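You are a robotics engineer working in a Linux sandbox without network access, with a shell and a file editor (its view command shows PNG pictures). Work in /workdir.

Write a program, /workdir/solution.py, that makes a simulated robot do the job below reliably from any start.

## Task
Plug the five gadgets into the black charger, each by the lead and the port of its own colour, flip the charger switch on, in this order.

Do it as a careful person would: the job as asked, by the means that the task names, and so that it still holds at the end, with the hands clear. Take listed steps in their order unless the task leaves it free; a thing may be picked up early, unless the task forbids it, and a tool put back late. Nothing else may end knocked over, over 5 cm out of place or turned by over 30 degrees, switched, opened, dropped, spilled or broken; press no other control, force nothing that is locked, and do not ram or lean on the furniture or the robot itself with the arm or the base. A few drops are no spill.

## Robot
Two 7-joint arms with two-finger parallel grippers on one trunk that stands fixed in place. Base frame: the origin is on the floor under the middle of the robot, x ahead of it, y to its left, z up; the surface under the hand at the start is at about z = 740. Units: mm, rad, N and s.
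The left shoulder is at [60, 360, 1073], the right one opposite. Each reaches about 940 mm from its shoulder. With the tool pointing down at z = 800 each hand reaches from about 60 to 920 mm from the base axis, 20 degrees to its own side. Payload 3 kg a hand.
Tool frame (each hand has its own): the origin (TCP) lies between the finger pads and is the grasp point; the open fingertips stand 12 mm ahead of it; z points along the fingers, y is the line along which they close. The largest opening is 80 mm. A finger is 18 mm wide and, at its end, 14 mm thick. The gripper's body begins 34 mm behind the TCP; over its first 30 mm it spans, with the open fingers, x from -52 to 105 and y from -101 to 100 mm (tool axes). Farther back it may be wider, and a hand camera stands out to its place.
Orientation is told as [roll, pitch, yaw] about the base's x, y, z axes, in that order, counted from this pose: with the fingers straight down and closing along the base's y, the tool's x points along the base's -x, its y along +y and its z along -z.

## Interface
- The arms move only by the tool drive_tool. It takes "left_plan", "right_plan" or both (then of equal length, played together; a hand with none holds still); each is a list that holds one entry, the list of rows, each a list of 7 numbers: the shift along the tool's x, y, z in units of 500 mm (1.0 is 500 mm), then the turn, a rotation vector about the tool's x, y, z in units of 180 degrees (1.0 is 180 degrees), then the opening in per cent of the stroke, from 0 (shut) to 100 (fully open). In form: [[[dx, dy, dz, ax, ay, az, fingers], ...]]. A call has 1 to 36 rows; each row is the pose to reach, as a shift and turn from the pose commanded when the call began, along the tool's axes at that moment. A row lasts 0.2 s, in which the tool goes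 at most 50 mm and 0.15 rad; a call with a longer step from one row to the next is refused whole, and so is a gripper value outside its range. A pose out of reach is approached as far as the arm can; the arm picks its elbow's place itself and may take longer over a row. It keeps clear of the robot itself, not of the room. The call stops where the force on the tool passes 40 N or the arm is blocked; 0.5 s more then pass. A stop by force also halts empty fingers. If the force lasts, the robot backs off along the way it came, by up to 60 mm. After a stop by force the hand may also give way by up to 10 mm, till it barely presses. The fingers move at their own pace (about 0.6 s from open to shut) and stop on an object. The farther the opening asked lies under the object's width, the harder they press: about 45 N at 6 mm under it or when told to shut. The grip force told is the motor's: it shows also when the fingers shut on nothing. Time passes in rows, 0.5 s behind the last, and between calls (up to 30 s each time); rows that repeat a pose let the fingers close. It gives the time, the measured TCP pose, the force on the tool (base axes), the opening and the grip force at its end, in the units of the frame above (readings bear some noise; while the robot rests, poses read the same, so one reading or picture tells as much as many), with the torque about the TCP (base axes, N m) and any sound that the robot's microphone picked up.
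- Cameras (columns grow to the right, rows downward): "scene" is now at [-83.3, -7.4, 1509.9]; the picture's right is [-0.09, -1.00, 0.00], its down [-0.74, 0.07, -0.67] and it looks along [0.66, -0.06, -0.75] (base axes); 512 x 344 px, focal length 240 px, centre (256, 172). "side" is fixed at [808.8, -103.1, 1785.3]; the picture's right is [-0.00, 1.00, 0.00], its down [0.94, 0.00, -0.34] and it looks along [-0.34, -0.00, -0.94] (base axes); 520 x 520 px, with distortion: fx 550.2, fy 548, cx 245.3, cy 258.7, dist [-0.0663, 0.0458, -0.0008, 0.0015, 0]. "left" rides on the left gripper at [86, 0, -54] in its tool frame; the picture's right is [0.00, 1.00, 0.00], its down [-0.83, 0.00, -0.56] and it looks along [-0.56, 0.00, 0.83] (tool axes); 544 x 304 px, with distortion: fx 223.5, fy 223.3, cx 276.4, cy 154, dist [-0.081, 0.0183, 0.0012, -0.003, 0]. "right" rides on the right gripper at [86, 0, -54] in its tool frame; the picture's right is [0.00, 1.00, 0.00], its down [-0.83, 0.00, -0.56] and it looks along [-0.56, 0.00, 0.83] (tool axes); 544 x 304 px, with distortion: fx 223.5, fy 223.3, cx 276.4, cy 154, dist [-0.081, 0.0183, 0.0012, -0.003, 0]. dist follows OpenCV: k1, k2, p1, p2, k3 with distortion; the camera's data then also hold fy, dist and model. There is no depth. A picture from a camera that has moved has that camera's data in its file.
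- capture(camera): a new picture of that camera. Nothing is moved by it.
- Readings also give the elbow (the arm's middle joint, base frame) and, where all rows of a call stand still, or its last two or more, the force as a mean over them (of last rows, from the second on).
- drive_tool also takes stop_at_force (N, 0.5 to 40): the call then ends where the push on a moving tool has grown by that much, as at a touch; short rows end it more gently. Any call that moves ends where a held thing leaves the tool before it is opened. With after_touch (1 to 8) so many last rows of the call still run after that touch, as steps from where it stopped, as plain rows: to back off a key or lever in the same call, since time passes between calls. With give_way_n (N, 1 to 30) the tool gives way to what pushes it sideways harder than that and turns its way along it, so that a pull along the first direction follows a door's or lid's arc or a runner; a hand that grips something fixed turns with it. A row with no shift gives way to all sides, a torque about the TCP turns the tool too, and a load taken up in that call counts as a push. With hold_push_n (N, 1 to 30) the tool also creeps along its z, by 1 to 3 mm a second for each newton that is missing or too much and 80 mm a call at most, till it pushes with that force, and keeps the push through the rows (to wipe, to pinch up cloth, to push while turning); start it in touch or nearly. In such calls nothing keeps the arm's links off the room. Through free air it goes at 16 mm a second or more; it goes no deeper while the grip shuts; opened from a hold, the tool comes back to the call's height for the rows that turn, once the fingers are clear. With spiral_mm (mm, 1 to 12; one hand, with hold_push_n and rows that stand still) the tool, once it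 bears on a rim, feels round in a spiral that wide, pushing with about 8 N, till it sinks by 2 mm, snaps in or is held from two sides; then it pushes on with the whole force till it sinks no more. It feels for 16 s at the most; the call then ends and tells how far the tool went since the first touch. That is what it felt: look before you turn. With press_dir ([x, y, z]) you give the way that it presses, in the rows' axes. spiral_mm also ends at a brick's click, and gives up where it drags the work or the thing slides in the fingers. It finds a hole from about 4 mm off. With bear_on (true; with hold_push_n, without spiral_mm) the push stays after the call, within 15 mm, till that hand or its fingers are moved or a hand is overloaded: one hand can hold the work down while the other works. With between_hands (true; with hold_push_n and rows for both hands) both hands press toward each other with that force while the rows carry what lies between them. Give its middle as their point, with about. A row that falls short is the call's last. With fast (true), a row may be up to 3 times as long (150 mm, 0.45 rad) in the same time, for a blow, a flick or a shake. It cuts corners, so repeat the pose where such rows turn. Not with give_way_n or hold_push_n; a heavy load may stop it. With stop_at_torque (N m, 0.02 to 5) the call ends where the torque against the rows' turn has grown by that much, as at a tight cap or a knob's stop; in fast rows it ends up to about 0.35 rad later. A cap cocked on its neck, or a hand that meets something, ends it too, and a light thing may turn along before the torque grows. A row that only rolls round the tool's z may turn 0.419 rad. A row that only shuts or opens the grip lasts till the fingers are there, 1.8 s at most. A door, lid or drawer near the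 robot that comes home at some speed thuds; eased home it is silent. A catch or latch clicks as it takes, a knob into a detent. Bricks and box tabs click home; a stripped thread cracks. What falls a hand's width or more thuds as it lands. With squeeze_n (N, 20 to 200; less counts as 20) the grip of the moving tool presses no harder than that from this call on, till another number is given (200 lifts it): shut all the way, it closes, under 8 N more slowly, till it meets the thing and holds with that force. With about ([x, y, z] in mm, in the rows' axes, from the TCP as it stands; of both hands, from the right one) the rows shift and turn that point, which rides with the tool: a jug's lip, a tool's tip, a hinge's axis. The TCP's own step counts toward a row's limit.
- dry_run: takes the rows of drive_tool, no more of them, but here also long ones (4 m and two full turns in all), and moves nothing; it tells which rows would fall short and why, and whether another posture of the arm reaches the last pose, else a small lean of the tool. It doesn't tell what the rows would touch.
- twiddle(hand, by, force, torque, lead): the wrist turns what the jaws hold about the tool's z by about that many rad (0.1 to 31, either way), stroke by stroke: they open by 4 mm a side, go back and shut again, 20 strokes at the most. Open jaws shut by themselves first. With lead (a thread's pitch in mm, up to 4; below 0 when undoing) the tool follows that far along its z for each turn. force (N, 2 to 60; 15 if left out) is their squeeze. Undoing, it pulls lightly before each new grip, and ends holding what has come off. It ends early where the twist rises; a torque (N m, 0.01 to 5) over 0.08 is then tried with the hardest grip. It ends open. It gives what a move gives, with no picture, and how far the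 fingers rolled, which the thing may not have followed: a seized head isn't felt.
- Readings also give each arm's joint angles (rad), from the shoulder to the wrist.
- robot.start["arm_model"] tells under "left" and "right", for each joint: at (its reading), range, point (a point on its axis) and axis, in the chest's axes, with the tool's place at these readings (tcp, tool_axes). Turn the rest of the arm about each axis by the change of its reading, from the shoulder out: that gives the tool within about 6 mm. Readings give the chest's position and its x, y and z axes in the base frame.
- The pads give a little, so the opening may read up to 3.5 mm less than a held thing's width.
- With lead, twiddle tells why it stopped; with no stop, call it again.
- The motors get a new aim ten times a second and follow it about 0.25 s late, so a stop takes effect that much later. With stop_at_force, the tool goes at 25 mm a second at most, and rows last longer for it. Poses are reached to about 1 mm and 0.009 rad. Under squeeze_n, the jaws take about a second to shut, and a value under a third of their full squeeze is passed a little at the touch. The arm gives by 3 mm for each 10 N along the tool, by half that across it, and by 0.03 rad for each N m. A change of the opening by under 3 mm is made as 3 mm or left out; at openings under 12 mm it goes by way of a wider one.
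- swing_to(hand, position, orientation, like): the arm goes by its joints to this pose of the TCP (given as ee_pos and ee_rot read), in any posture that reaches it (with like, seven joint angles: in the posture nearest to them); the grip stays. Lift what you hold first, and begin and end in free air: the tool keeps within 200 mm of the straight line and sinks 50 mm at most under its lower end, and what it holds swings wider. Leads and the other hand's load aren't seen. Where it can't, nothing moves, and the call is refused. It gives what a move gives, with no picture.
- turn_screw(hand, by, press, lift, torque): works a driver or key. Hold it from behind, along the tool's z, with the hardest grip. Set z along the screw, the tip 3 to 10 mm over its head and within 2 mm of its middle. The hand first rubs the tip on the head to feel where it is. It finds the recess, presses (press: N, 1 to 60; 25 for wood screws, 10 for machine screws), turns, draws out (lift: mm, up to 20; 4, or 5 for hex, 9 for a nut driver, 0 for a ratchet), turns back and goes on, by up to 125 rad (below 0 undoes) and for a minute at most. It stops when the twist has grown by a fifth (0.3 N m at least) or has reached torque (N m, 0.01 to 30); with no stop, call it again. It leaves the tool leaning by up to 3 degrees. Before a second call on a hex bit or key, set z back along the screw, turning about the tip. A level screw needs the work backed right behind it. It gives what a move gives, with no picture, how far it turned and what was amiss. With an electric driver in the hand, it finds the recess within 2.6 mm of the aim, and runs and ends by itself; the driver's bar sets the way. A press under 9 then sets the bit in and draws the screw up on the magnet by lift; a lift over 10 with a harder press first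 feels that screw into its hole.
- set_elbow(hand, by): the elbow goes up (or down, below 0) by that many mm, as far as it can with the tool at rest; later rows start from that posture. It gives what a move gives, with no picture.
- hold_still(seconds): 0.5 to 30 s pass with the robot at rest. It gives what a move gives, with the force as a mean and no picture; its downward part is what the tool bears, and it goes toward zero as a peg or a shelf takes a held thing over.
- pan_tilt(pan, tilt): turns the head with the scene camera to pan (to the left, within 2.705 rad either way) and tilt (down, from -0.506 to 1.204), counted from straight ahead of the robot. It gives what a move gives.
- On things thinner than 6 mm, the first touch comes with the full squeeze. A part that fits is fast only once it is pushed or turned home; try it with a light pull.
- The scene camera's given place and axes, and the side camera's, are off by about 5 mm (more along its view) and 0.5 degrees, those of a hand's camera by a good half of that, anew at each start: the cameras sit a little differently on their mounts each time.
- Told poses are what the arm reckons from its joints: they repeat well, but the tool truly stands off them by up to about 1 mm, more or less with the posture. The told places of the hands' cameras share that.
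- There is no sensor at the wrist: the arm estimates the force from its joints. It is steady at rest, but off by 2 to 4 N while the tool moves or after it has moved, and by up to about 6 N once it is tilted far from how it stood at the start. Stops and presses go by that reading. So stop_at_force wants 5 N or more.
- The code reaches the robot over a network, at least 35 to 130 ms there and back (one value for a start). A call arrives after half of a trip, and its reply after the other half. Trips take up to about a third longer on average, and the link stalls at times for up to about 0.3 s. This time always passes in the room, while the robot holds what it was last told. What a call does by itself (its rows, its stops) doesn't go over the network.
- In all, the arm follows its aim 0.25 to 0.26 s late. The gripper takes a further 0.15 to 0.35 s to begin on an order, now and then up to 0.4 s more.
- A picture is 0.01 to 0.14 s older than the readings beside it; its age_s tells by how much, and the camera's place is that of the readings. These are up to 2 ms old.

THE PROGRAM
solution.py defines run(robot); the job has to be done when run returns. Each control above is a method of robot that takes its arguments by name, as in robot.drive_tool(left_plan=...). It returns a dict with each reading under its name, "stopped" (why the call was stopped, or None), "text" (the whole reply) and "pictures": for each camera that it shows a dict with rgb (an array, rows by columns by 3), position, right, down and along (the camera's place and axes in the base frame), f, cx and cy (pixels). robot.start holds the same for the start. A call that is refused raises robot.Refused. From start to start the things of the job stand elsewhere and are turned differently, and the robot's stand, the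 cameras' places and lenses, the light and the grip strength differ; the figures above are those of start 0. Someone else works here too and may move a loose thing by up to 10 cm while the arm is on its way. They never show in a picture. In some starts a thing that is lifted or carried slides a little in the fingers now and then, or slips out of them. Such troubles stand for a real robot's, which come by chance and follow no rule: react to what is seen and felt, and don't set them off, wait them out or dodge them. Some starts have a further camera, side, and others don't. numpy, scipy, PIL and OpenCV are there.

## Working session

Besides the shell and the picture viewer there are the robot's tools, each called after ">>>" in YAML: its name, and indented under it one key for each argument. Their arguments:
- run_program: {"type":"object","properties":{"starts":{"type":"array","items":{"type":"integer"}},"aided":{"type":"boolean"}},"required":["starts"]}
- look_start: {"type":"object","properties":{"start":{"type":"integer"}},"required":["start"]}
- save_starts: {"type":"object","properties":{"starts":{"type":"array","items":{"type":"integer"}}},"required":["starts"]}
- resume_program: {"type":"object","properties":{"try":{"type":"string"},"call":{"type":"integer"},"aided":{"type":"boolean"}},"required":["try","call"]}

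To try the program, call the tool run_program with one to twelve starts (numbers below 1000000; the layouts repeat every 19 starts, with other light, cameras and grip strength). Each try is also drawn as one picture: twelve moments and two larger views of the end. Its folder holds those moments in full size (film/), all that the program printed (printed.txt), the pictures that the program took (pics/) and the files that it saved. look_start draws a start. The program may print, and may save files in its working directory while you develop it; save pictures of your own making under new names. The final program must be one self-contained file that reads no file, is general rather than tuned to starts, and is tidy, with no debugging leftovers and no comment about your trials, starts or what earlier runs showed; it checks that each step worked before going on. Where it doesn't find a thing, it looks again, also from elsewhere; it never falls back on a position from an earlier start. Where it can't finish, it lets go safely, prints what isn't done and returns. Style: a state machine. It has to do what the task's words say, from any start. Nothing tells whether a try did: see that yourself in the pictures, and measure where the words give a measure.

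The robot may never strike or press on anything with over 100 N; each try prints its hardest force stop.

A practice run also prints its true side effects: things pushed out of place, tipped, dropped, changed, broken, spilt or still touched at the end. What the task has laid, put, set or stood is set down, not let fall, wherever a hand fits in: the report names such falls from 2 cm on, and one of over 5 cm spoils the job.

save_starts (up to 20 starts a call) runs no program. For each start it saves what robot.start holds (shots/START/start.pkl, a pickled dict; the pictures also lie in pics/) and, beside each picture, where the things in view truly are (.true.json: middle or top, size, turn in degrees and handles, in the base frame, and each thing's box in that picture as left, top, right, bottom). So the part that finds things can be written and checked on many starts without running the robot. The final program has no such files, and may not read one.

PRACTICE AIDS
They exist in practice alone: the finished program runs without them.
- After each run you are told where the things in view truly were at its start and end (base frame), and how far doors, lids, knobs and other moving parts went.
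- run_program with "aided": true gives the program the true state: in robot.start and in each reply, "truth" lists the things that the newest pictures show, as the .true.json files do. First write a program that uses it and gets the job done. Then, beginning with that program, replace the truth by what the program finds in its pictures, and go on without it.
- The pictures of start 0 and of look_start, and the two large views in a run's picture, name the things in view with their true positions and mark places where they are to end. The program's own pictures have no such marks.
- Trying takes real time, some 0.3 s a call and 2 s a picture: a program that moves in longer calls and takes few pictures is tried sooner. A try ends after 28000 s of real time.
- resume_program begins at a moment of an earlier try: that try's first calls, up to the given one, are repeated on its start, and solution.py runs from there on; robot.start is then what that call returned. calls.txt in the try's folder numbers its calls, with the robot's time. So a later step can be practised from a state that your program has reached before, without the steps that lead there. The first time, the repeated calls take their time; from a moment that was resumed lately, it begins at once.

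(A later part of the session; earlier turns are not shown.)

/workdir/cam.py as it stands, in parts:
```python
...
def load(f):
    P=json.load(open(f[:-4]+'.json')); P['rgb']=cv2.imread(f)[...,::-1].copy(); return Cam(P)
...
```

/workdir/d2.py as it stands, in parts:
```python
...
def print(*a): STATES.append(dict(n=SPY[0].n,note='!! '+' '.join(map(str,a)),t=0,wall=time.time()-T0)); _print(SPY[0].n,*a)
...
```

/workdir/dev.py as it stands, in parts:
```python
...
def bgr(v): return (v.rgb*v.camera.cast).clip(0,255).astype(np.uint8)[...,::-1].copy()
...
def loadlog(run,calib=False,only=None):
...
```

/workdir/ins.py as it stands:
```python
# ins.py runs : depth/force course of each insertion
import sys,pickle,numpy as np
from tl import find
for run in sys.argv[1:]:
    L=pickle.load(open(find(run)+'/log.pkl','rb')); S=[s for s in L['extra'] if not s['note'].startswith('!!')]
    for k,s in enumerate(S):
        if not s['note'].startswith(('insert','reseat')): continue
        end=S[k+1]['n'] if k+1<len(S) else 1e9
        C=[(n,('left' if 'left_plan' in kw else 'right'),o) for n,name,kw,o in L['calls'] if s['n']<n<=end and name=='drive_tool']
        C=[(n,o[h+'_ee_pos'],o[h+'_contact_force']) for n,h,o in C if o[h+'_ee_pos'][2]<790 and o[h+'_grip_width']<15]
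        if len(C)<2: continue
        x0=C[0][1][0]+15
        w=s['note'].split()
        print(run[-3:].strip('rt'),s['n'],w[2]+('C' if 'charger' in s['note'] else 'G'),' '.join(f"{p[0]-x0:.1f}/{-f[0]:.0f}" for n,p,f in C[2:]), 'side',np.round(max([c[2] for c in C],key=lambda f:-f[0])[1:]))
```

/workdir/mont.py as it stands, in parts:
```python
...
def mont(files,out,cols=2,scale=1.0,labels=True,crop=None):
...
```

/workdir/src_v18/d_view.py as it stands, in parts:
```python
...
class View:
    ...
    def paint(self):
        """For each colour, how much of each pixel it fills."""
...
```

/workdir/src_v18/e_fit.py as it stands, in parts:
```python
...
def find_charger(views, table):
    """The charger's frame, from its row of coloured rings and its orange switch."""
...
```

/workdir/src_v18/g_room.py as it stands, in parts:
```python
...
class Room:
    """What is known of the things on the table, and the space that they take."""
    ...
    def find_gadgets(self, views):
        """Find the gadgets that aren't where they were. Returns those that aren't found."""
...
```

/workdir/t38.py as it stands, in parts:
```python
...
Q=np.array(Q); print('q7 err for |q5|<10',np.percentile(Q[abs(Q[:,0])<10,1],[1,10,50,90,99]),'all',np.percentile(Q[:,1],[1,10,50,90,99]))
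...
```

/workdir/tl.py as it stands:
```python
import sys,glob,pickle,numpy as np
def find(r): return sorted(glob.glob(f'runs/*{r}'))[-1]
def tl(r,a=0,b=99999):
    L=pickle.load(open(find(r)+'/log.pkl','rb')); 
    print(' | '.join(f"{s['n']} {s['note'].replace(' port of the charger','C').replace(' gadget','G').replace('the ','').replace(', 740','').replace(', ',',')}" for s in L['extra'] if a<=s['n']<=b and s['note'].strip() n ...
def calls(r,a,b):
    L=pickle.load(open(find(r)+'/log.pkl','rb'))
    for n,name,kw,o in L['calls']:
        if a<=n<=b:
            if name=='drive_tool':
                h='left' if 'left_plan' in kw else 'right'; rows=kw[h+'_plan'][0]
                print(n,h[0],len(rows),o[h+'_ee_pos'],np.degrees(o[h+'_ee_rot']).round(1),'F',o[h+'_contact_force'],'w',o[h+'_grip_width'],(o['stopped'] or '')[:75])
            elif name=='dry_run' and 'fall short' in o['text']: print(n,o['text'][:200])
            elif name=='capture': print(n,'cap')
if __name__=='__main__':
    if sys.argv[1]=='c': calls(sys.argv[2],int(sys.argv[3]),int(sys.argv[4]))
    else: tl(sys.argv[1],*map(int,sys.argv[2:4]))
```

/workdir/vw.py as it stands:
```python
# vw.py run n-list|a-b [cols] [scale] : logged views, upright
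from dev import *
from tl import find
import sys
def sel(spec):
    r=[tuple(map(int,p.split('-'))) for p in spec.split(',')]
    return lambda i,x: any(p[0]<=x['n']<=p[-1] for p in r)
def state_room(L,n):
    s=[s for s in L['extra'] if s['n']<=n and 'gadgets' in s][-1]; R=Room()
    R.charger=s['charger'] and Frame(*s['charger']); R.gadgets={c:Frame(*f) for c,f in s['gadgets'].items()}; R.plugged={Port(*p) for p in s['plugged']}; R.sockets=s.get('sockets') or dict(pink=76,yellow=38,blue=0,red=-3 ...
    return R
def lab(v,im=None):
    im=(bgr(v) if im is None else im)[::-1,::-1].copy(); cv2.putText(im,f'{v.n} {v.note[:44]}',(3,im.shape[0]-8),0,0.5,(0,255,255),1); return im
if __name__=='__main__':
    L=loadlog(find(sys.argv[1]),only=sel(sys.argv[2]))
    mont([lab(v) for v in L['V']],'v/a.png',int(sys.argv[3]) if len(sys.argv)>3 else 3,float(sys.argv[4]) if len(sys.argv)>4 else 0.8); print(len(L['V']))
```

```bash
cd /workdir && python ins.py 019_start4 019_start6 019_start7 019_start9 | cut -c1-200
```

```text
4 428 pinkG -5.9/2 -3.9/8 -2.8/12 -2.1/13 -2.0/13 0.6/12 1.8/15 1.8/19 1.8/28 1.7/5 side [6. 5.]
4 475 pinkC -8.4/10 -7.8/13 -7.8/14 -6.7/15 -6.2/18 -6.2/18 -5.1/23 -4.8/25 -0.9/19 -0.9/29 -1.0/5 side [10.  4.]
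4 519 blueG -6.9/1 -4.8/4 -3.9/7 -3.4/8 -3.1/9 0.3/10 1.3/14 1.3/17 1.3/25 1.3/1 side [-13.   6.]
4 576 blueC -7.9/5 -6.7/8 -6.0/10 -5.8/11 -4.5/16 -3.8/17 -2.7/16 -1.4/16 -0.1/16 -0.1/19 -0.1/24 -0.1/5 side [-7.  8.]
4 646 yellowC -7.0/4 -5.2/8 -4.7/11 -4.0/14 -4.0/14 -1.8/15 -0.1/15 0.7/18 0.7/20 0.7/26 0.7/6 side [7. 5.]
4 741 yellowG -7.6/3 -5.4/6 -4.3/9 -3.9/10 -3.4/9 -3.4/10 -0.7/11 1.0/14 1.0/21 1.0/31 0.9/5 side [-2.  4.]
4 808 redC -7.0/3 -5.4/8 -5.1/10 -3.7/15 -3.2/18 -3.2/19 0.0/18 1.1/23 1.1/26 1.1/31 1.0/6 side [-4.  7.]
4 876 redG -5.6/3 -3.8/6 -2.3/8 -1.8/11 -1.2/12 -1.2/12 1.5/13 3.5/15 3.5/22 3.5/28 3.5/6 side [-3.  5.]
4 941 greenC -7.3/4 -6.1/8 -5.5/11 -5.5/11 -4.3/15 -4.2/17 -1.2/17 0.2/21 0.2/23 0.2/29 0.2/4 side [-7.  7.]
4 982 greenG -8.6/9 -8.2/12 -7.6/13 -7.6/12 -6.8/17 -6.3/19 -6.3/21 -5.2/25 -1.8/20 -1.3/26 -1.3/30 -1.3/6 side [-6.  5.]
6 522 pinkG -7.3/-0 -5.9/5 -5.6/7 -4.1/10 -3.8/13 -2.7/20 0.0/16 1.6/20 1.6/24 1.7/30 1.7/2 side [7. 9.]
6 563 pinkC -7.9/2 -6.3/6 -5.8/8 -5.2/9 -5.2/9 -2.2/6 -0.9/14 -0.9/17 -0.8/26 -0.9/2 side [ 4. 10.]
6 654 blueG -7.9/-0 -5.6/3 -5.0/9 -4.9/9 -3.7/12 -1.9/13 -0.3/13 0.6/15 0.6/18 0.6/25 0.6/-0 side [2. 7.]
6 695 blueC -6.7/1 -4.8/5 -3.8/6 -2.4/5 -1.6/5 -0.5/6 0.1/6 0.8/7 0.8/8 0.9/18 0.9/24 0.8/2 side [6. 8.]
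6 835 yellowC -8.7/6 -8.7/9 -8.6/18 -8.7/3 -14.9/-1 -9.9/-3 -7.5/-1 -6.0/3 -5.6/5 -5.5/6 -4.0/12 -1.5/10 0.1/15 0.1/18 0.2/28 0.1/4 side [5. 8.]
6 881 yellowG -6.7/-1 -4.2/2 -2.8/3 -2.2/6 -2.1/6 -0.8/14 0.1/15 0.6/15 0.6/15 3.1/16 3.1/27 3.1/33 2.5/-0 side [11.  7.]
6 924 redC -6.8/2 -5.0/5 -4.5/7 -4.4/8 -2.9/13 0.1/10 0.9/14 0.9/16 0.9/23 0.9/1 side [8. 8.]
6 1311 greenC -6.7/3 -5.3/7 -4.8/10 -4.4/12 -4.4/12 -3.4/17 -3.1/18 0.9/13 0.9/28 0.9/1 side [9. 8.]
6 1452 greenG -9.0/4 -7.9/9 -7.0/9 -6.9/10 -3.7/9 -3.5/19 -3.4/26 -3.5/2 side [2. 2.]
6 1492 redG -7.9/1 -5.5/4 -4.2/7 -3.6/7 -2.6/8 -2.0/7 -1.4/7 -1.0/7 0.0/8 0.2/8 0.2/20 0.2/26 0.2/3 side [6. 4.]
7 311 pinkG -7.1/4 -5.1/7 -4.1/10 -3.7/13 -3.7/12 -2.6/18 -0.4/13 1.6/16 1.6/24 1.7/33 1.7/5 side [-12.   7.]
7 354 pinkC -6.4/1 -4.6/7 -3.6/8 -3.3/10 -1.8/16 0.6/15 1.7/17 1.7/22 1.8/28 1.7/6 side [8. 6.]
7 474 blueG -7.7/4 -6.0/8 -5.2/12 -5.2/12 -4.1/17 -2.5/16 -0.8/16 0.2/18 0.3/21 0.3/31 0.2/5 side [2. 7.]
7 521 blueC -6.6/3 -4.3/7 -2.5/10 -1.7/10 -0.7/9 0.0/10 1.4/10 1.6/12 1.6/23 1.6/30 1.6/6 side [11.  5.]
7 571 yellowC -7.7/2 -5.7/5 -4.2/8 -2.9/10 -2.4/12 -1.7/11 -0.9/11 -0.6/11 1.5/14 1.5/19 1.5/29 1.5/2 side [7. 5.]
7 642 yellowG -7.6/4 -6.5/7 -5.4/9 -5.2/11 -4.5/16 -4.3/18 0.0/15 0.6/26 0.6/28 0.6/4 side [0. 9.]
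7 690 redC -6.2/4 -4.2/8 -3.1/10 -2.4/11 -2.2/13 0.6/13 2.1/18 2.2/23 2.2/29 2.1/6 side [6. 4.]
7 781 redG -7.7/3 -6.3/6 -5.4/7 -5.0/9 -4.6/10 -4.6/10 -3.2/16 -1.0/14 0.5/14 0.5/20 0.5/26 0.5/4 side [1. 7.]
7 828 greenC -7.1/3 -4.7/7 -3.7/11 -3.3/12 -3.2/14 -2.1/18 -1.1/22 -0.8/24 2.8/21 2.8/34 2.8/7 side [12.  4.]
7 882 greenG -7.9/4 -6.1/7 -5.5/9 -5.4/10 -4.2/15 -3.0/14 -1.6/14 -0.2/14 0.0/18 0.0/25 0.0/3 side [2. 8.]
9 368 pinkG -6.4/1 -3.9/3 -2.8/7 -2.4/10 -2.3/10 0.6/10 2.6/14 2.6/21 2.6/27 2.6/4 side [-6.  2.]
9 408 pinkC -7.6/5 -6.4/7 -5.9/9 -5.7/10 -2.9/10 -0.4/13 -0.4/19 -0.3/28 -0.4/4 side [-7.  7.]
9 447 blueG -6.9/0 -4.8/5 -3.8/8 -3.0/10 -3.0/10 -0.2/11 1.7/15 1.7/22 1.7/31 1.7/4 side [-12.   5.]
9 487 blueC -7.3/1 -5.8/6 -5.0/7 -4.8/9 -3.6/15 -3.1/18 -3.1/18 1.1/15 1.1/28 1.1/6 side [-6.  4.]
9 530 yellowC -6.8/2 -5.2/6 -5.0/9 -3.6/14 -2.9/18 -2.8/19 1.0/14 1.7/25 1.7/25 1.7/30 1.7/4 side [6. 5.]
9 661 yellowG -8.0/6 -6.6/10 -6.0/12 -6.0/12 -5.0/18 -2.6/16 -0.9/16 -0.9/22 -0.5/32 -0.4/31 -0.5/5 -14.4/-1 -9.8/3 -6.9/3 -3.4/2 -0.9/6 -0.4/14 -0.4/14 -0.4/22 -0.3/31 -0.8/6 side [0. 3.]
9 738 redC -7.1/2 -5.3/7 -4.6/10 -4.3/10 -2.1/12 0.1/13 0.6/17 0.6/20 0.6/26 0.6/4 side [-3.  6.]
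9 778 redG -7.0/4 -6.1/8 -5.7/9 -5.6/10 -4.6/15 -4.0/17 -4.0/19 -1.3/18 0.5/21 0.5/26 0.4/5 side [2. 6.]
9 828 greenC -6.3/1 -4.1/6 -2.7/9 -2.2/12 -2.2/12 0.5/11 1.7/17 1.7/20 1.8/30 1.8/3 side [13.  8.]
9 881 greenG -6.9/2 -4.4/5 -2.8/8 -2.0/10 -0.8/10 0.4/10 1.2/10 1.7/11 1.7/11 1.7/22 2.0/28 1.9/5 side [-1.  4.]
```

```bash
cd /workdir && cat > t39.py <<'P'
from vw import *
L=loadlog(find('019_start6'),only=lambda i,x:x['n']<=58)
V=L['V']; print([(v.n,v.hand) for v in V])
for vs in (V[1:4]+V[5:8], V[9:12]+V[13:16]):
    R=Room(); R.charger=find_charger(vs,740)
    orig=R.search_gadget
    def sg(views,c):
        r=R.gadgets[c]; k=orig(views,c); print(c,np.round(astuple(r)),np.round(astuple(R.gadgets[c])),round(k,2)); return k
    R.search_gadget=sg
    print(R.find_gadgets(vs))
    if len(R.gadgets) and vs[0] is V[1]:
        ims=[]
        for v in vs:
            im=bgr(v); im2=(v.paint['blue']*255).astype(np.uint8); ims+= [lab(v,im),lab(v,cv2.cvtColor(im2,cv2.COLOR_GRAY2BGR))]
        mont(ims,'v/a.png',4,0.6)
P
python t39.py
```

```text
[(7, 'left'), (10, 'left'), (13, 'left'), (16, 'left'), (21, 'right'), (24, 'right'), (27, 'right'), (30, 'right'), (35, 'left'), (38, 'left'), (41, 'left'), (44, 'left'), (49, 'right'), (52, 'right'), (55, 'right'), (58, 'right')]
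red [ 767. -370.  740.    0.] [ 771. -356.  740.    0.] 0.86
pink [702. 236. 740.   0.] [719. 226. 740.   4.] 0.69
yellow [ 801. -118.  740.    0.] [ 779. -124.  740.   -0.] 0.86
green [ 726. -232.  740.    0.] [ 735. -245.  740.   -6.] 0.88
blue [954. 554. 740.   0.] [989. 568. 740.  -1.] 0.3
['blue']
red [ 761. -370.  740.    0.] [ 772. -357.  740.   -0.] 0.85
pink [708. 236. 740.   0.] [718. 226. 740.   3.] 0.72
yellow [ 801. -118.  740.    0.] [ 779. -124.  740.   -0.] 0.86
green [ 720. -238.  740.    0.] [ 735. -246.  740.   -6.] 0.93
blue [738. 332. 740.   0.] [745. 343. 740.  -1.] 0.84
[]
```

View /workdir/v/a.png

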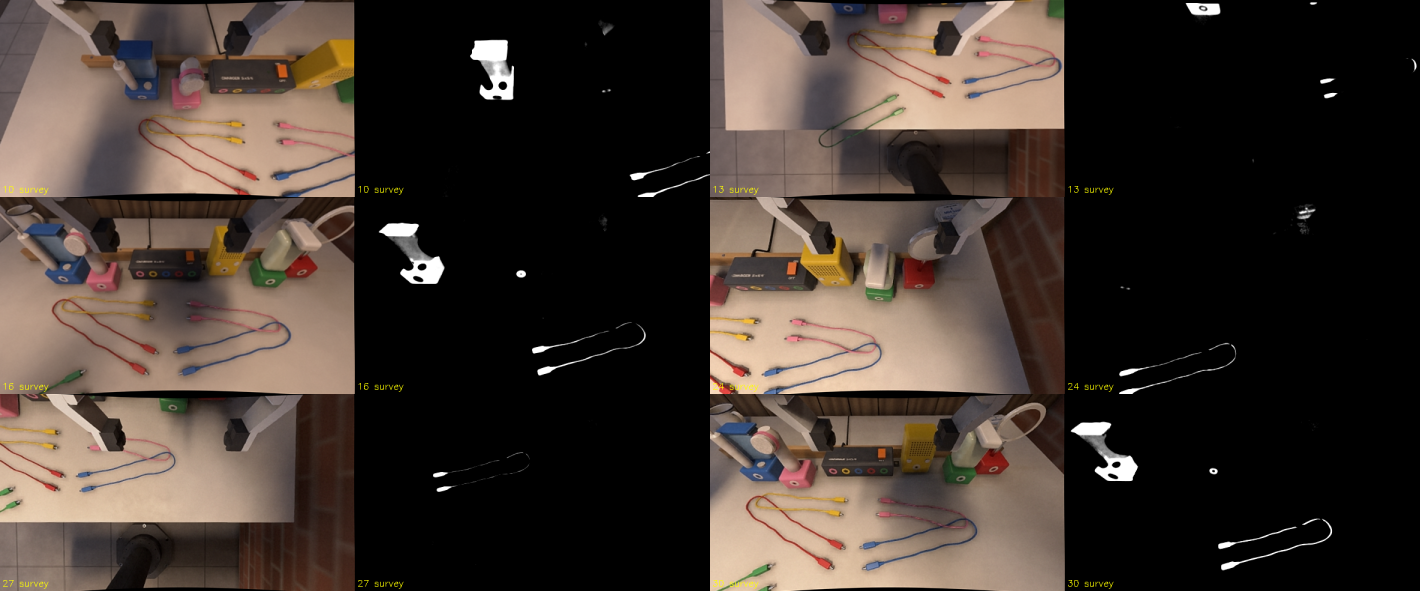

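```bash
cd /workdir && cat > t40.py <<'P'
import sys,pickle,numpy as np,re,collections
from tl import find
np.set_printoptions(precision=1,suppress=True,linewidth=170)
snd=collections.Counter()
for run in ('019_start4','019_start7','019_start9'):
    L=pickle.load(open(find(run)+'/log.pkl','rb')); S=[s for s in L['extra'] if not s['note'].startswith('!!')]
    for n,name,kw,o in L['calls']:
        for l in o.get('text','').split('\n'):
            if re.search('sound|heard|click|thud',l): snd[[s['note'].split()[0] for s in S if s['n']<n][-1],re.sub(r'[\d.]+','#',l)[:80]]+=1
    for k,s in enumerate(S):
        if not s['note'].startswith(('insert',)): continue
        end=S[k+1]['n']
        C=[(n,('left' if 'left_plan' in kw else 'right'),o) for n,name,kw,o in L['calls'] if s['n']<n<=end and name=='drive_tool']
        C=[(np.array(o[h+'_ee_pos']),np.array(o[h+'_contact_force']),np.degrees(o[h+'_ee_rot']),h) for n,h,o in C if o[h+'_ee_pos'][2]<790 and o[h+'_grip_width']<15]
        p0,f0,r0,h=C[1]; j=int(np.argmin([c[1][0] for c in C]))
        print(run[-1],s['n'],h[0],'f0',f0,'| mid',(C[4][0]-p0)[1:],C[4][1]-f0,'| max',(C[j][0]-p0)[1:],C[j][1]-f0,C[j][2]-r0,'| end',(C[-1][0]-p0)[1:],C[-1][1]-f0)
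print(snd)
P
python t40.py
```

```text
4 428 l f0 [-2.5  0.8  0.1] | mid [-0.2  0.7] [-9.   2.3  1.5] | max [0.1 0.8] [-25.3   5.3   4.5] [0.1 0.4 0.1] | end [0.1 0.6] [-2.1 -0.3  1.8]
4 475 l f0 [-2.4  2.2 -0.1] | mid [0.2 0.3] [-11.1   1.2   3.5] | max [-0.2  0.4] [-26.7   7.8   4.5] [ 0.1  0.5 -0.2] | end [-0.1  0.2] [-2.2  0.4  1.5]
4 519 r f0 [-1.1 -0.3  1.4] | mid [0.2 0.6] [-6.1 -4.4  0.3] | max [0.7 0.7] [-24.  -12.8   4.8] [-0.6  0.6 -0.3] | end [0.4 0.6] [-0.1 -0.6 -0.1]
4 576 r f0 [-1.3 -1.1  1. ] | mid [0.  1.4] [-8.8 -3.4  4.5] | max [0. 1.] [-23.1  -5.8   6.8] [-0.3  0.6 -0.1] | end [0. 1.] [-3.6 -2.7  1.4]
4 646 l f0 [-1.8 -0.2  0.9] | mid [ 0.5 -0.3] [-9.6  2.4 -1.2] | max [ 0.5 -0.2] [-24.7   6.9   4.4] [-0.5  0.4  0.3] | end [ 0.6 -0.3] [-3.8  1.9  0.5]
4 741 r f0 [-2.2 -1.2 -0.1] | mid [0.  0.7] [-6.5 -0.9  2.2] | max [0.  0.6] [-28.8  -1.2   3.7] [0.  0.2 0. ] | end [0.  0.4] [-3.1  1.1  0.8]
4 808 r f0 [-1.7 -0.2  1. ] | mid [-0.6  0.4] [-8.5 -2.1  1.5] | max [-0.4  0.5] [-29.3  -3.6   5.6] [-0.3  0.4  0. ] | end [-0.6  0.3] [-4.4  0.6  0. ]
4 876 r f0 [-2.1 -0.3  1.3] | mid [0.1 0.6] [-5.7  0.   1.3] | max [0.3 0.6] [-26.3  -2.8   3.8] [ 0.   0.2 -0.2] | end [0.3 0.5] [-3.8 -0.9  1. ]
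4 941 r f0 [-1.3 -0.1  1.8] | mid [-0.1  0.3] [-9.5 -2.9  1.8] | max [0.  0.6] [-27.7  -6.6   4.9] [-0.3  0.3  0. ] | end [-0.1  0.6] [-2.5 -2.9 -0.3]
4 982 r f0 [-3.4 -2.3  2.6] | mid [0.2 0. ] [-9.2  0.   2.8] | max [0.7 0.1] [-26.9  -3.8   2.7] [0.  0.5 0.1] | end [0.6 0.1] [-2.2  1.3 -2. ]
7 311 r f0 [-0.2  0.5  1.8] | mid [1.1 0.3] [-9.9 -1.5  0.8] | max [ 1.3 -0.1] [-32.5 -12.5   5.3] [-0.7  0.8  0.1] | end [ 1.  -0.2] [-4.7 -0.5 -0.7]
7 354 l f0 [-0.7 -0.8  0.8] | mid [0.2 0.2] [-7.2  2.8  1.8] | max [-0.1  0.1] [-27.5   8.5   5.4] [0.2 0.5 0.1] | end [ 0.1 -0.1] [-5.4  3.5  0.4]
7 474 l f0 [-1.   1.2  0.5] | mid [-0.1 -0.2] [-11.5  -1.4   2.4] | max [ 0.1 -0.1] [-30.2   1.3   6.6] [-0.1  0.5  0.1] | end [ 0.1 -0.2] [-4.2 -0.4  0.8]
7 521 l f0 [-1.7  0.8  0.6] | mid [-0.2 -0.1] [-8.   4.3 -0.5] | max [-0.2 -0.1] [-27.9  10.5   4.3] [ 0.3  0.3 -0.1] | end [-0.1 -0.2] [-3.9  3.1  0.2]
7 571 l f0 [-2.3  0.7  0.9] | mid [-0.1 -0.5] [-5.5 -0.3  0.5] | max [-0.3 -0.2] [-26.7   6.3   4.1] [ 0.2  0.4 -0.2] | end [-0.3 -0.4] [ 0.2  0.4 -3.1]
7 642 r f0 [-0.5  0.9  2.6] | mid [0.5 0.8] [-8.2  0.2  3.2] | max [0.3 0.9] [-28.   -0.7   6.4] [-0.2  0.4  0.1] | end [0.3 0.7] [-3.5  0.8  0.5]
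7 690 l f0 [-3.1  1.2  1.6] | mid [-0.1 -0.4] [-6.8 -1.7 -0.7] | max [-0.3 -0.2] [-26.2   4.8   2.2] [ 0.3  0.5 -0.2] | end [-0.2 -0.3] [-3.3 -1.2 -2.5]
7 781 r f0 [-0.8  0.5  1.4] | mid [-0.1  0. ] [-6.4  0.9  2.4] | max [ 0.  -0.1] [-25.2   0.7   5.5] [0.  0.4 0.2] | end [ 0.  -0.2] [-3.3  0.  -0.2]
7 828 l f0 [-2.9  0.8  0.5] | mid [-0.2 -0.3] [-8.2  1.6 -0.6] | max [-0.7 -0.2] [-31.   10.9   3.9] [ 0.2  0.6 -0.1] | end [-0.4 -0.3] [-4.2 -0.1 -1.8]
7 882 r f0 [-1.2  2.6  3.1] | mid [ 0.6 -0.2] [-7.7 -2.6  0.8] | max [ 0.9 -0.2] [-23.5  -1.1   4.7] [ 0.   0.5 -0.1] | end [ 0.9 -0.4] [-2.1 -0.6 -0.6]
9 368 r f0 [0.4 1.6 0.4] | mid [-0.2 -0.9] [-7.5 -1.1 -3.4] | max [-0.3 -1. ] [-27.2  -8.    1.8] [-0.3  0.5  0.2] | end [-0.3 -1.1] [-4.8 -1.3 -2.7]
9 408 r f0 [-0.7 -0.9  1.7] | mid [-0.1 -0.2] [-8.2 -2.5  0.9] | max [0.  0.1] [-26.9  -6.3   5.2] [-0.2  0.4  0.1] | end [-0.1 -0.1] [-3.3 -1.  -0.5]
9 447 r f0 [-0.7  0.6  1.6] | mid [ 1.1 -0.3] [-7.5 -1.8  0.1] | max [ 1.2 -0.4] [-30.2 -12.1   3.8] [-0.5  0.5  0.1] | end [ 1.  -0.5] [-3.1  0.4 -3.2]
9 487 r f0 [-0.2 -0.8 -1. ] | mid [ 0.2 -0.5] [-7.1 -1.1  1.9] | max [ 0.1 -0.5] [-27.6  -5.1   4.9] [-0.1  0.4  0.1] | end [ 0.1 -0.6] [-5.4 -1.1  0.3]
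9 530 l f0 [-0.7 -0.3 -0.1] | mid [-0.2  0.6] [-8.1  1.6  0.8] | max [-0.3  0.6] [-29.6   6.8   5. ] [ 0.3  0.4 -0.2] | end [-0.2  0.4] [-3.   0.5 -0.7]
9 661 r f0 [-1.5  1.3  2. ] | mid [-0.1  0.3] [-10.5   0.2   0.4] | max [0.2 0. ] [-30.   -0.8   0.9] [0.  0.5 0. ] | end [-0.3  1.9] [-4.3 -1.2 -4.1]
9 738 r f0 [-1.5  0.4  0.7] | mid [-0.3  0.4] [-8.1 -0.1  1. ] | max [0.1 0.2] [-24.1  -3.2   5.1] [-0.2  0.3 -0.1] | end [0.  0.1] [-2.8 -0.2  0.2]
9 778 r f0 [-0.2  0.5  0.5] | mid [0.4 0. ] [-8.7 -0.5  1.5] | max [0.3 0.4] [-26.    1.8   5.2] [0.  0.5 0. ] | end [0.2 0.2] [-4.7  0.2  0. ]
9 828 l f0 [ 0.  -0.9 -2.1] | mid [0.3 1.3] [-9.3  7.5  5.7] | max [0.1 1. ] [-30.4  14.1   9.6] [0.  0.6 0.3] | end [0.4 0.8] [-2.9  1.8  3.1]
9 881 r f0 [-1.7  2.1 -0.7] | mid [0.2 0.6] [-6.6 -0.3  2. ] | max [0.5 0.5] [-26.8  -2.8   4.7] [ 0.5  0.4 -0.2] | end [0.4 0.4] [-3.2 -1.2  1.4]
Counter({('insert', 'heard: snap'): 30, ('switch', 'heard: click'): 3})
```

```bash
cd /workdir && sed -i "s|C=\[(n,o\[h+'_ee_pos'\],o\[h+'_contact_force'\]) for|C=[('*'*('snap' in o['text']),o[h+'_ee_pos'],o[h+'_contact_force']) for|; s|f\"{p\[0\]-x0:.1f}/{-f\[0\]:.0f}\"|f\"{p[0]-x0:.1f}/{-f[0]:.0f}{n}\"|" ins.py && python ins.py 019_start6 019_start9 015_start2{09,10,11,12,13,14,15,16,17,18} | sed 's/side.*//' | cut -c1-230; python - <<'P'
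import pickle
L=pickle.load(open('/workdir/runs/019_start9/log.pkl','rb'))
for n,name,kw,o in L['calls']:
    if 'heard' in o.get('text',''): print(n,list(o.keys()),o.get('heard')); break
P
```

```text
6 522 pinkG -7.3/-0 -5.9/5 -5.6/7 -4.1/10 -3.8/13 -2.7/20 0.0/16* 1.6/20 1.6/24 1.7/30 1.7/2 
6 563 pinkC -7.9/2 -6.3/6 -5.8/8 -5.2/9 -5.2/9 -2.2/6* -0.9/14 -0.9/17 -0.8/26 -0.9/2 
6 654 blueG -7.9/-0 -5.6/3 -5.0/9 -4.9/9 -3.7/12 -1.9/13 -0.3/13* 0.6/15 0.6/18 0.6/25 0.6/-0 
6 695 blueC -6.7/1 -4.8/5 -3.8/6 -2.4/5 -1.6/5 -0.5/6* 0.1/6 0.8/7 0.8/8 0.9/18 0.9/24 0.8/2 
6 835 yellowC -8.7/6 -8.7/9 -8.6/18 -8.7/3 -14.9/-1 -9.9/-3 -7.5/-1 -6.0/3 -5.6/5 -5.5/6 -4.0/12 -1.5/10* 0.1/15 0.1/18 0.2/28 0.1/4 
6 881 yellowG -6.7/-1 -4.2/2 -2.8/3 -2.2/6 -2.1/6 -0.8/14 0.1/15 0.6/15 0.6/15 3.1/16* 3.1/27 3.1/33 2.5/-0 
6 924 redC -6.8/2 -5.0/5 -4.5/7 -4.4/8 -2.9/13 0.1/10* 0.9/14 0.9/16 0.9/23 0.9/1 
6 1311 greenC -6.7/3 -5.3/7 -4.8/10 -4.4/12 -4.4/12 -3.4/17 -3.1/18 0.9/13* 0.9/28 0.9/1 
6 1452 greenG -9.0/4 -7.9/9 -7.0/9 -6.9/10 -3.7/9* -3.5/19 -3.4/26 -3.5/2 
6 1492 redG -7.9/1 -5.5/4 -4.2/7 -3.6/7 -2.6/8 -2.0/7 -1.4/7* -1.0/7 0.0/8 0.2/8 0.2/20 0.2/26 0.2/3 
9 368 pinkG -6.4/1 -3.9/3 -2.8/7 -2.4/10 -2.3/10 0.6/10 2.6/14* 2.6/21 2.6/27 2.6/4 
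9 408 pinkC -7.6/5 -6.4/7 -5.9/9 -5.7/10 -2.9/10 -0.4/13* -0.4/19 -0.3/28 -0.4/4 
9 447 blueG -6.9/0 -4.8/5 -3.8/8 -3.0/10 -3.0/10 -0.2/11 1.7/15* 1.7/22 1.7/31 1.7/4 
9 487 blueC -7.3/1 -5.8/6 -5.0/7 -4.8/9 -3.6/15 -3.1/18 -3.1/18 1.1/15* 1.1/28 1.1/6 
9 530 yellowC -6.8/2 -5.2/6 -5.0/9 -3.6/14 -2.9/18 -2.8/19 1.0/14* 1.7/25 1.7/25 1.7/30 1.7/4 
9 661 yellowG -8.0/6 -6.6/10 -6.0/12 -6.0/12 -5.0/18 -2.6/16 -0.9/16* -0.9/22 -0.5/32 -0.4/31 -0.5/5 -14.4/-1 -9.8/3 -6.9/3 -3.4/2 -0.9/6 -0.4/14 -0.4/14 -0.4/22 -0.3/31 -0.8/6 
9 738 redC -7.1/2 -5.3/7 -4.6/10 -4.3/10 -2.1/12 0.1/13* 0.6/17 0.6/20 0.6/26 0.6/4 
9 778 redG -7.0/4 -6.1/8 -5.7/9 -5.6/10 -4.6/15 -4.0/17 -4.0/19 -1.3/18 0.5/21* 0.5/26 0.4/5 
9 828 greenC -6.3/1 -4.1/6 -2.7/9 -2.2/12 -2.2/12 0.5/11* 1.7/17 1.7/20 1.8/30 1.8/3 
9 881 greenG -6.9/2 -4.4/5 -2.8/8 -2.0/10 -0.8/10 0.4/10* 1.2/10 1.7/11 1.7/11 1.7/22 2.0/28 1.9/5 
209 167 yellowC -7.3/3 -5.7/6 -5.2/8 -4.7/10 -3.8/11 -3.8/11 -1.9/13 0.3/12* 0.8/18 0.8/18 0.8/25 0.8/3 
209 226 yellowG -6.8/2 -5.2/6 -4.2/10 -3.5/11 -3.5/11 -1.1/12 1.1/14* 1.1/21 1.1/28 1.1/4 
209 267 pinkC -6.3/1 -3.9/5 -2.8/7 -2.3/9 -2.1/10 1.1/9* 2.0/16 2.0/18 2.1/27 1.8/3 
209 328 pinkG -7.1/3 -5.5/8 -4.7/10 -3.9/11 -3.8/14 -3.0/17 -2.6/18 -2.5/19 1.3/15* 1.4/27 1.3/3 
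209 372 redC -5.8/1 -3.6/5 -2.7/9 -2.0/11 -1.8/12 0.8/13 2.9/14* 3.0/18 3.0/27 2.9/4 
209 470 redG -9.0/8 -8.6/10 -7.7/10 -7.3/12 -7.3/12 -3.9/10* -3.6/20 -3.6/30 -3.5/33 -3.5/4 -13.3/-0 -9.2/2 -6.1/3 -3.8/6 -3.4/11 -3.4/13 -3.4/19 -3.4/29 -3.4/32 -3.5/3 -11.5/-5 -11.5/0 -11.4/3 -9.3/5 -7.6/7 -6.4/6 -4.9/6 -3.6/8 -
210 137 yellowC -7.9/5 -6.1/7 -4.6/9 -3.8/10 -2.7/10 -2.0/11* -1.1/10 -0.4/11 -0.4/13 -0.4/20 -0.3/30 -0.4/6 
210 198 yellowG -8.6/7 -7.6/10 -6.9/10 -6.7/12 -5.5/18 -4.6/22 -2.4/17 -1.0/17* -0.8/20 -0.7/30 -0.8/6 
210 239 pinkC -7.8/4 -6.3/8 -5.3/10 -4.9/10 -4.9/11 -3.7/16 -3.4/18 0.5/15* 0.5/24 0.5/30 0.4/2 
210 326 pinkG -6.9/0 -4.8/4 -4.1/5 -3.7/7 -3.6/8 -2.1/13 1.1/9* 2.0/16 2.0/21 2.0/26 2.0/3 
210 508 greenC -11.7/17 -11.2/17 -10.8/17 -10.3/17 -9.9/17 -9.6/17 -9.2/17 -8.8/17 -8.4/17 -8.1/18 -7.7/18 -6.7/19 -6.4/18 -5.9/3 -5.9/22 -6.0/8 -10.9/-3 -10.9/4 -10.7/6 -10.2/11 -9.3/12 -8.4/12 -7.4/12 -5.9/12 -5.6/15 -5.7/0 -11.
210 599 greenC  
210 733 redC -6.5/3 -4.8/6 -4.3/9 -4.3/9 -3.2/14 -3.0/16 0.7/13* 0.8/26 0.7/3 
210 801 redG -7.2/7 -5.6/11 -5.0/13 -4.9/14 -2.5/13 -0.5/17* -0.5/22 -0.4/33 -0.5/7 
210 928 blueC -8.8/4 -7.5/7 -6.5/9 -6.2/10 -4.9/14 -4.6/16 -4.6/16 -0.8/13* -0.4/22 -0.4/23 -0.4/28 -0.5/1 
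210 1000 blueG -6.1/1 -3.6/5 -2.6/9 -2.1/9 -1.8/9 1.7/8* 1.8/19 1.9/28 1.9/3 
210 1066 greenC -10.9/16 -10.3/16 -9.8/16 -9.6/16 -6.9/17 -5.8/21 -5.7/22 -5.7/8 -7.9/-4 -8.1/-1 -8.2/7 -8.0/13 -8.1/-1 -9.4/-9 -11.0/1 -11.6/3 -11.8/7 -13.7/-2 -15.3/-3 -15.6/18 -15.8/4 -15.9/10 -16.4/0 -16.6/11 -15.8/2 
210 1218 greenC -7.7/18 -6.3/20 -5.4/21 -4.2/20 -4.0/24 -3.5/30 -3.2/33 -3.2/16 -9.6/-0 -9.1/6 -7.6/7 -5.5/6 -4.1/9 -3.1/11 -3.1/14 -3.0/24 -2.8/30 -2.6/33 -2.5/5 -12.8/1 -8.8/6 -7.3/8 -5.5/7 -2.7/6 -2.2/12 -2.3/13 -2.2/19 -0.7/26
210 1320 greenC -12.5/16 -8.4/12 -7.9/23 -7.8/20 -7.8/6 -13.9/0 -10.5/3 -7.8/4 -7.8/12 -7.8/19 -7.8/2 -15.5/-0 -11.9/9 -11.8/11 -7.5/6 -7.4/21 -7.4/4 -14.7/-1 -10.5/4 -7.5/4 -7.5/14 -7.5/21 -7.5/7 -14.6/-1 -9.9/3 -7.6/6 -7.6/12 -7
210 1375 greenC  
210 1443 greenC -7.3/13 -7.1/16 -6.8/23 -6.5/22 -6.2/22 -6.0/23 -5.9/9 -10.9/-1 -8.6/1 -5.7/2 -5.1/8 -5.1/8 -5.1/16 -5.1/22 -5.1/26 -5.1/32 -5.6/3 -13.5/-0 -8.1/0 -4.2/0 -2.2/6 -2.2/10 -1.8/18 -1.8/18 -0.5/21 -0.5/25 -0.4/27 -0.4/
211 149 yellowC -8.7/3 -7.3/6 -6.6/8 -6.5/8 -3.6/9 -1.6/13* -1.6/19 -1.6/25 -1.6/4 
211 188 yellowG -7.9/4 -6.9/8 -6.0/7 -5.8/11 -4.8/15 -4.7/18 -1.0/16* -0.2/26 -0.2/26 -0.3/4 
211 229 pinkC -9.3/6 -8.7/8 -7.9/9 -7.8/10 -6.4/15 -5.9/17 -5.9/17 -2.9/14* -1.7/21 -1.7/23 -1.7/29 -1.7/2 
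211 292 pinkG -6.6/0 -3.7/3 -1.6/7 -0.9/9 0.2/8 1.1/9 1.9/8* 3.1/8 3.1/13 3.1/19 3.2/28 3.1/4 
211 486 blueC -8.0/7 -7.6/10 -6.5/9 -6.3/11 -5.3/15 -5.0/17 -4.9/18 -1.1/16* -0.6/25 -0.6/28 -0.7/4 
211 527 blueG -9.9/4 -9.2/8 -9.2/8 -7.5/14 -7.0/19 -6.9/22 -6.4/26 -6.2/28 -2.4/24* -1.9/4 -1.7/5 -1.6/34 -2.1/-0 
211 597 redC -7.8/5 -7.0/9 -6.8/9 -5.4/15 -3.8/15 -2.2/14* -0.8/17 -0.8/20 -0.8/30 -0.8/4 
211 668 redG -8.2/2 -6.5/4 -5.5/8 -4.7/7 -4.4/8 -2.8/14 -0.1/12* 1.1/17 1.1/20 1.1/26 1.0/5 
211 711 greenC -6.2/2 -4.7/6 -3.9/9 -3.5/10 -2.6/12 -2.4/14 -1.8/20 -1.7/20 1.0/19* 1.8/26 1.9/29 1.7/2 
211 849 greenG -7.7/5 -6.8/8 -6.5/9 -5.9/11 -5.9/12 -4.9/17 -4.5/18 -4.5/19 -1.0/17* -0.2/25 -0.2/29 -0.3/4 
212 161 pinkC -7.8/5 -6.5/7 -6.0/9 -5.3/10 -5.3/10 -2.7/12 -1.2/15* -1.2/19 -1.2/25 -1.2/4 
212 201 pinkG -7.5/5 -6.7/9 -6.6/10 -4.9/14 -4.3/16 -4.1/17 -0.1/13* 0.4/22 0.4/25 0.4/28 0.4/4 
212 249 blueC -8.0/4 -7.1/6 -6.5/9 -6.5/9 -5.2/12 -4.7/15 -4.7/15 -3.7/20 -3.6/21 0.3/16* 0.4/27 0.3/3 
212 294 blueG -6.5/1 -4.8/5 -3.8/9 -3.6/9 -0.8/13 1.3/12* 1.4/19 1.5/26 1.4/2 
212 647 yellowC -8.0/4 -7.9/7 -7.9/15 -6.9/-0 -14.1/-0 -9.9/1 -6.8/3 -5.4/5 -5.1/8 -4.4/15 -4.4/16 -3.8/19 -3.8/20 -3.3/26 -3.3/26 -2.8/29 -2.8/32 -2.9/2 -14.2/-1 -10.2/-2 -8.0/3 -8.0/7 -7.9/14 -8.0/1 -14.3/-1 -9.4/-1 -6.8/1 -5.8/
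213 144 yellowC -7.2/2 -5.6/6 -5.3/9 -3.5/14 -3.0/16 -3.1/18 0.4/16* 1.3/22 1.3/24 1.3/30 1.3/2 
213 185 yellowG -7.3/1 -5.7/4 -5.0/8 -5.0/7 -2.1/8 -0.4/12* -0.3/17 -0.3/26 -0.4/2 
213 224 redC -6.6/1 -5.0/4 -4.4/7 -3.8/9 -3.8/9 -2.8/14 -2.5/16 0.8/14* 1.8/21 1.8/24 1.8/27 1.7/1 
213 328 redG -6.7/2 -4.7/3 -3.7/6 -2.4/6 -1.2/5* 0.3/6 0.3/11 0.3/17 0.3/27 0.3/1 
213 489 pinkC -7.1/1 -5.8/6 -4.6/6 -4.1/9 -3.6/10 -3.6/10 -0.4/10 1.3/14* 1.3/18 1.3/26 1.3/3 
213 683 pinkG -7.5/0 -5.3/3 -3.9/6 -3.5/8 -3.1/8 -3.1/8 -2.3/13 -0.4/12 1.7/12* 1.9/18 1.9/26 1.9/3 
213 746 blueC -7.4/1 -6.1/5 -5.9/7 -4.9/15 -4.9/16 -4.2/21 -3.9/22 -3.7/25 -3.2/29 -3.2/30 -3.3/3 -15.0/-1 -10.6/-2 -7.8/-2 -5.8/5 -5.8/7 -5.5/15 -5.3/20 -4.5/24 -4.4/26 -3.9/30 -3.9/31 -4.0/3 -14.8/-2 -10.5/-1 -8.2/2 -8.2/9 -8.1/
213 822 blueC -7.3/-0 -5.2/4 -4.1/8 -4.0/9 -3.1/15 -3.1/16 -2.3/20 0.7/16* 1.8/20 1.8/24 1.8/26 1.7/3 
213 893 blueG -6.8/2 -5.4/6 -4.3/10 -4.0/13 -3.0/19 -2.8/20 1.1/16* 1.1/30 1.1/3 
213 933 greenC -7.0/2 -5.8/4 -4.7/6 -4.3/8 -3.4/9 -3.4/9 -0.7/10* 0.2/16 0.2/19 0.2/27 0.2/4 
213 1137 greenG -6.7/-1 -4.9/3 -4.3/6 -4.1/6 -2.2/9 0.5/8* 1.0/14 1.0/14 1.1/21 1.0/1 
214 166 yellowC -7.1/2 -5.1/5 -4.4/8 -4.0/9 -3.9/10 -2.4/14 -0.8/16 0.7/15* 1.9/16 1.9/19 1.9/25 1.9/5 
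214 208 yellowG -7.7/4 -6.4/8 -5.9/9 -5.9/10 -4.8/16 -4.3/19 -4.3/19 -1.4/19 0.3/24* 0.3/29 0.3/6 
214 250 pinkC -7.8/5 -6.2/6 -5.7/10 -5.0/10 -5.0/10 -2.6/11 -0.2/12* -0.2/18 -0.2/28 -0.3/4 
214 349 pinkG -6.4/-1 -4.5/4 -4.1/5 -3.8/6 -3.1/8 -3.1/8 -1.8/13 -1.5/15 2.1/14* 2.3/26 2.4/28 2.2/2 
214 391 redC -7.7/2 -6.8/7 -6.8/6 -5.2/11 -4.5/14 -4.4/15 -0.6/12* -0.1/21 -0.1/21 0.1/26 0.0/1 
214 434 redG -8.7/6 -7.8/9 -7.4/10 -7.3/12 -6.1/18 -5.5/20 -5.4/21 -2.1/19* -1.1/28 -1.1/29 -1.1/5 
214 596 greenC -8.8/6 -8.7/9 -5.4/5 -3.3/10 -1.0/10* -0.2/14 -0.2/14 -0.2/23 -0.2/-0 
214 657 greenG -6.9/5 -5.6/7 -5.1/10 -4.4/11 -4.4/11 -3.7/18 -3.7/19 -3.2/25 -3.2/24 -2.6/29 -2.5/31 -2.6/4 -14.3/-0 -11.0/3 -7.4/2 -4.7/2 -3.3/8 -3.3/11 -3.1/18 -3.0/25 -3.0/31 -2.6/35 -2.6/35 -2.8/5 -12.7/-4 -12.6/4 -12.6/6 -10.
214 736 blueC -6.0/4 -4.2/6 -3.7/8 -3.1/9 -3.1/9 -0.4/10 1.7/12* 1.7/18 1.7/24 1.7/4 
214 821 blueG -7.0/-0 -4.7/3 -4.2/8 -4.2/9 -2.5/12 -2.4/18 -2.1/24 -2.1/3 
215 155 pinkC -6.2/1 -3.9/5 -2.7/7 -1.4/7 0.0/7* 1.4/9 1.4/14 1.4/20 1.4/32 1.4/4 
215 358 pinkG -6.9/-0 -4.4/4 -3.1/5 -2.7/8 -2.1/9 -2.1/9 0.7/9 2.8/12* 2.8/18 2.8/28 2.8/3 
215 655 redC -6.0/-0 -4.4/4 -2.8/8 -2.1/10 -2.1/10 1.0/11 2.9/14* 2.9/18 3.0/27 2.9/2 
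215 697 redG -7.2/6 -6.1/11 -5.9/12 -4.8/18 -4.3/20 -4.3/20 -1.2/19* 0.3/24 0.3/29 0.3/6 
215 738 greenC -8.0/8 -7.4/12 -7.4/11 -5.7/17 -5.0/20 -4.8/21 -1.6/18* -0.3/25 -0.3/31 -0.4/6 
216 149 yellowC -6.9/5 -5.0/9 -4.4/13 -3.5/14 -3.3/16 -0.4/14* 1.4/18 1.4/22 1.4/32 1.3/6 
216 189 yellowG -6.8/6 -5.6/9 -4.7/12 -4.7/12 -3.8/19 -3.3/21 -3.2/23 0.4/19* 1.4/28 1.4/32 1.4/6 
216 230 pinkC -7.4/6 -5.9/10 -5.1/13 -4.8/14 -1.3/14* -0.3/21 -0.3/23 -0.2/33 -0.3/7 
216 289 pinkG -7.8/0 -5.2/4 -4.2/6 -3.7/8 -3.6/9 -0.8/10 1.5/12* 1.6/20 1.6/26 1.6/5 
216 348 redC -6.6/6 -5.1/9 -4.4/11 -4.1/13 -2.5/17 -0.8/17 0.8/17* 1.3/24 1.3/23 1.3/32 1.3/7 
216 457 redG -6.3/5 -4.6/9 -3.6/12 -2.5/11 -2.1/14 -2.1/15 1.3/12* 2.1/20 2.1/23 2.2/32 2.1/7 
216 553 greenC -8.7/9 -8.0/11 -7.2/13 -7.2/13 -6.3/18 -5.9/20 -4.5/18 -3.5/18* -2.2/18 -1.9/20 -1.8/31 -1.9/6 
216 595 greenG -7.5/5 -5.5/8 -4.6/10 -4.1/11 -4.1/11 -1.4/12 0.8/15* 0.8/21 0.9/30 0.8/6 
216 669 blueC -7.4/7 -6.0/10 -5.0/12 -4.5/11 -4.0/12 -4.0/12 -1.3/12* -0.8/20 -0.8/20 -0.8/28 -0.9/5 
216 834 blueG -7.3/3 -5.9/6 -5.3/9 -5.3/9 -4.0/16 -3.5/18 -3.4/19 0.3/15* 0.6/26 0.6/32 0.6/4 
217 114 yellowC -7.6/2 -5.6/5 -4.6/7 -4.1/10 -3.8/11 -3.2/12 -3.2/13 0.0/10* 0.7/20 0.7/23 0.7/29 0.7/1 
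217 193 yellowG -8.0/3 -6.2/7 -5.5/10 -5.5/10 -4.7/15 -4.1/17 -4.0/18 -0.7/17* 0.7/22 0.7/27 0.7/3 
217 234 pinkC -7.3/2 -6.0/6 -5.1/7 -4.8/9 -3.2/16 -1.0/12 0.9/13* 0.9/22 1.0/29 0.9/3 
217 386 pinkG -6.5/2 -4.6/6 -3.9/9 -3.1/11 -2.7/13 -2.7/13 0.9/8* 1.0/19 1.0/29 1.0/3 
217 426 blueC -9.1/3 -8.0/7 -7.6/8 -7.5/9 -6.3/13 -5.6/17 -5.6/17 -2.5/16* -1.6/22 -1.6/25 -1.5/28 -1.6/-0 
217 468 blueG -7.1/2 -5.3/5 -4.4/8 -3.0/8 -1.9/7 -1.8/8 -0.1/11* -0.1/16 0.0/25 -0.1/1 
217 656 redC -7.7/2 -6.7/4 -5.6/7 -5.1/9 -5.1/9 -4.3/14 -3.7/16 -3.6/16 0.2/14* 0.2/25 0.3/30 0.3/3 
217 710 redG -7.1/3 -5.8/7 -5.3/9 -5.2/10 -2.2/11 -0.3/13* -0.3/19 -0.2/25 -0.3/3 
218 227 yellowC -8.3/5 -7.3/9 -6.1/9 -5.8/12 -5.8/11 -5.0/16 -4.9/18 -0.7/12* -0.6/24 -0.6/30 -0.7/3 
218 270 yellowG -6.2/4 -5.0/8 -3.8/10 -3.6/13 -2.6/18 -2.5/20 1.9/16* 2.0/29 1.9/4 
218 337 blueC -7.1/3 -6.0/6 -5.0/9 -4.7/10 -2.0/10 -0.4/13* -0.2/19 -0.2/25 -0.3/4 
218 376 blueG -8.3/5 -7.2/7 -6.4/9 -6.3/10 -5.1/14 -4.5/16 -4.4/17 -1.0/15* -0.5/27 -0.5/27 -0.6/6 
383 ['stopped', 'text', 't', 'left_ee_pos', 'left_ee_rot', 'left_contact_force', 'left_moment', 'left_grip_width', 'left_grasp_force', 'left_joint angles', 'left_elbow', 'right_ee_pos', 'right_ee_rot', 'right_contact_force', 'right_moment', 'right_grip_width', 'right_grasp_force', 'right_joint angles', 'right_elbow', "right joints allow a turn about the tool's z of", 'chest position', 'chest axes', 'head pan, tilt', 'heard'] snap
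```

```bash
cd /workdir && cat > t41.py <<'P'
from t38 import *
import collections
print('-----')
P=Q[abs(Q[:,0])<15]
for lo in range(135,170,5):
    m=(P[:,4]>=lo)&(P[:,4]<lo+5); print(lo,m.sum(),P[m,2].min() if m.any() else '',P[m,2].max() if m.any() else '')
print('reached ratio pct',np.percentile(Q[Q[:,3]==0,2],[0,0.1,0.5,1,2,5]))
b=[d for d in D if 'body' in d[3] and d[0]!='017_start4']; print(len(b),b[:8])
for f in sorted(glob.glob('runs/*/log.pkl')):
    try: L=pickle.load(open(f,'rb'))
    except Exception as e: continue
    if not isinstance(L.get('extra'),list): continue
    C=collections.Counter(); other=[]
    for n,name,kw,o in L['calls']:
        if o.get('heard'):
            st=[s['note'] for s in L['extra'] if s['n']<n and not s['note'].startswith('!!')][-1]
            if o['heard']=='snap' and st.startswith('insert'): C[st.split('[')[0]]+=1
            elif not st.startswith('switch'): other.append((n,o['heard'],st[:30]))
    if other or any(v>1 for v in C.values()): print(f,[(k,v) for k,v in C.items() if v>1],other)
P
python t41.py | sed -n '/-----/,$p' | cut -c1-400
```

```text
-----
135 138 0.5569597030355156 0.5933380121511166
140 98 0.5231714227655797 0.5566052603158013
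145 74 0.48433501895987774 0.5213678768583858
150 70 0.44590117044966576 0.4844313330688212
155 27 0.4090347651076676 0.44363269436784103
160 4 0.37265484168027685 0.4073410485006391
165 7 0.32897701527030754 0.3624163292187658
reached ratio pct [0.25 0.28 0.33 0.38 0.42 0.47]
0 []
runs/015_start210/log.pkl [] [(1246, 'pop', 'insert the green port of the c')]
runs/015_start212/log.pkl [] [(794, 'pop', 'tow the yellow gadget [613, 41')]
runs/015_start214/log.pkl [] [(789, 'pop, pop', 'lay the blue gadget [481, -141')]
runs/015_start216/log.pkl [] [(643, 'thud', 'choose ')]
runs/015_start217/log.pkl [] [(606, 'thud, thud', 'pick the green port of the cha')]
runs/015_start218/log.pkl [] [(443, 'pop', 'choose ')]
runs/016_start6/log.pkl [] [(385, 'thud', 'shelve pink [654, -29, 740]')]
runs/017_start4/log.pkl [] [(163, 'thud, thud, thud', 'recover ')]
runs/017_start6/log.pkl [] [(532, 'thud', 'spread pink [15, 0, 0, -3, 1]')]
runs/019_start6/log.pkl [] [(1147, 'thud', 'choose ')]
```

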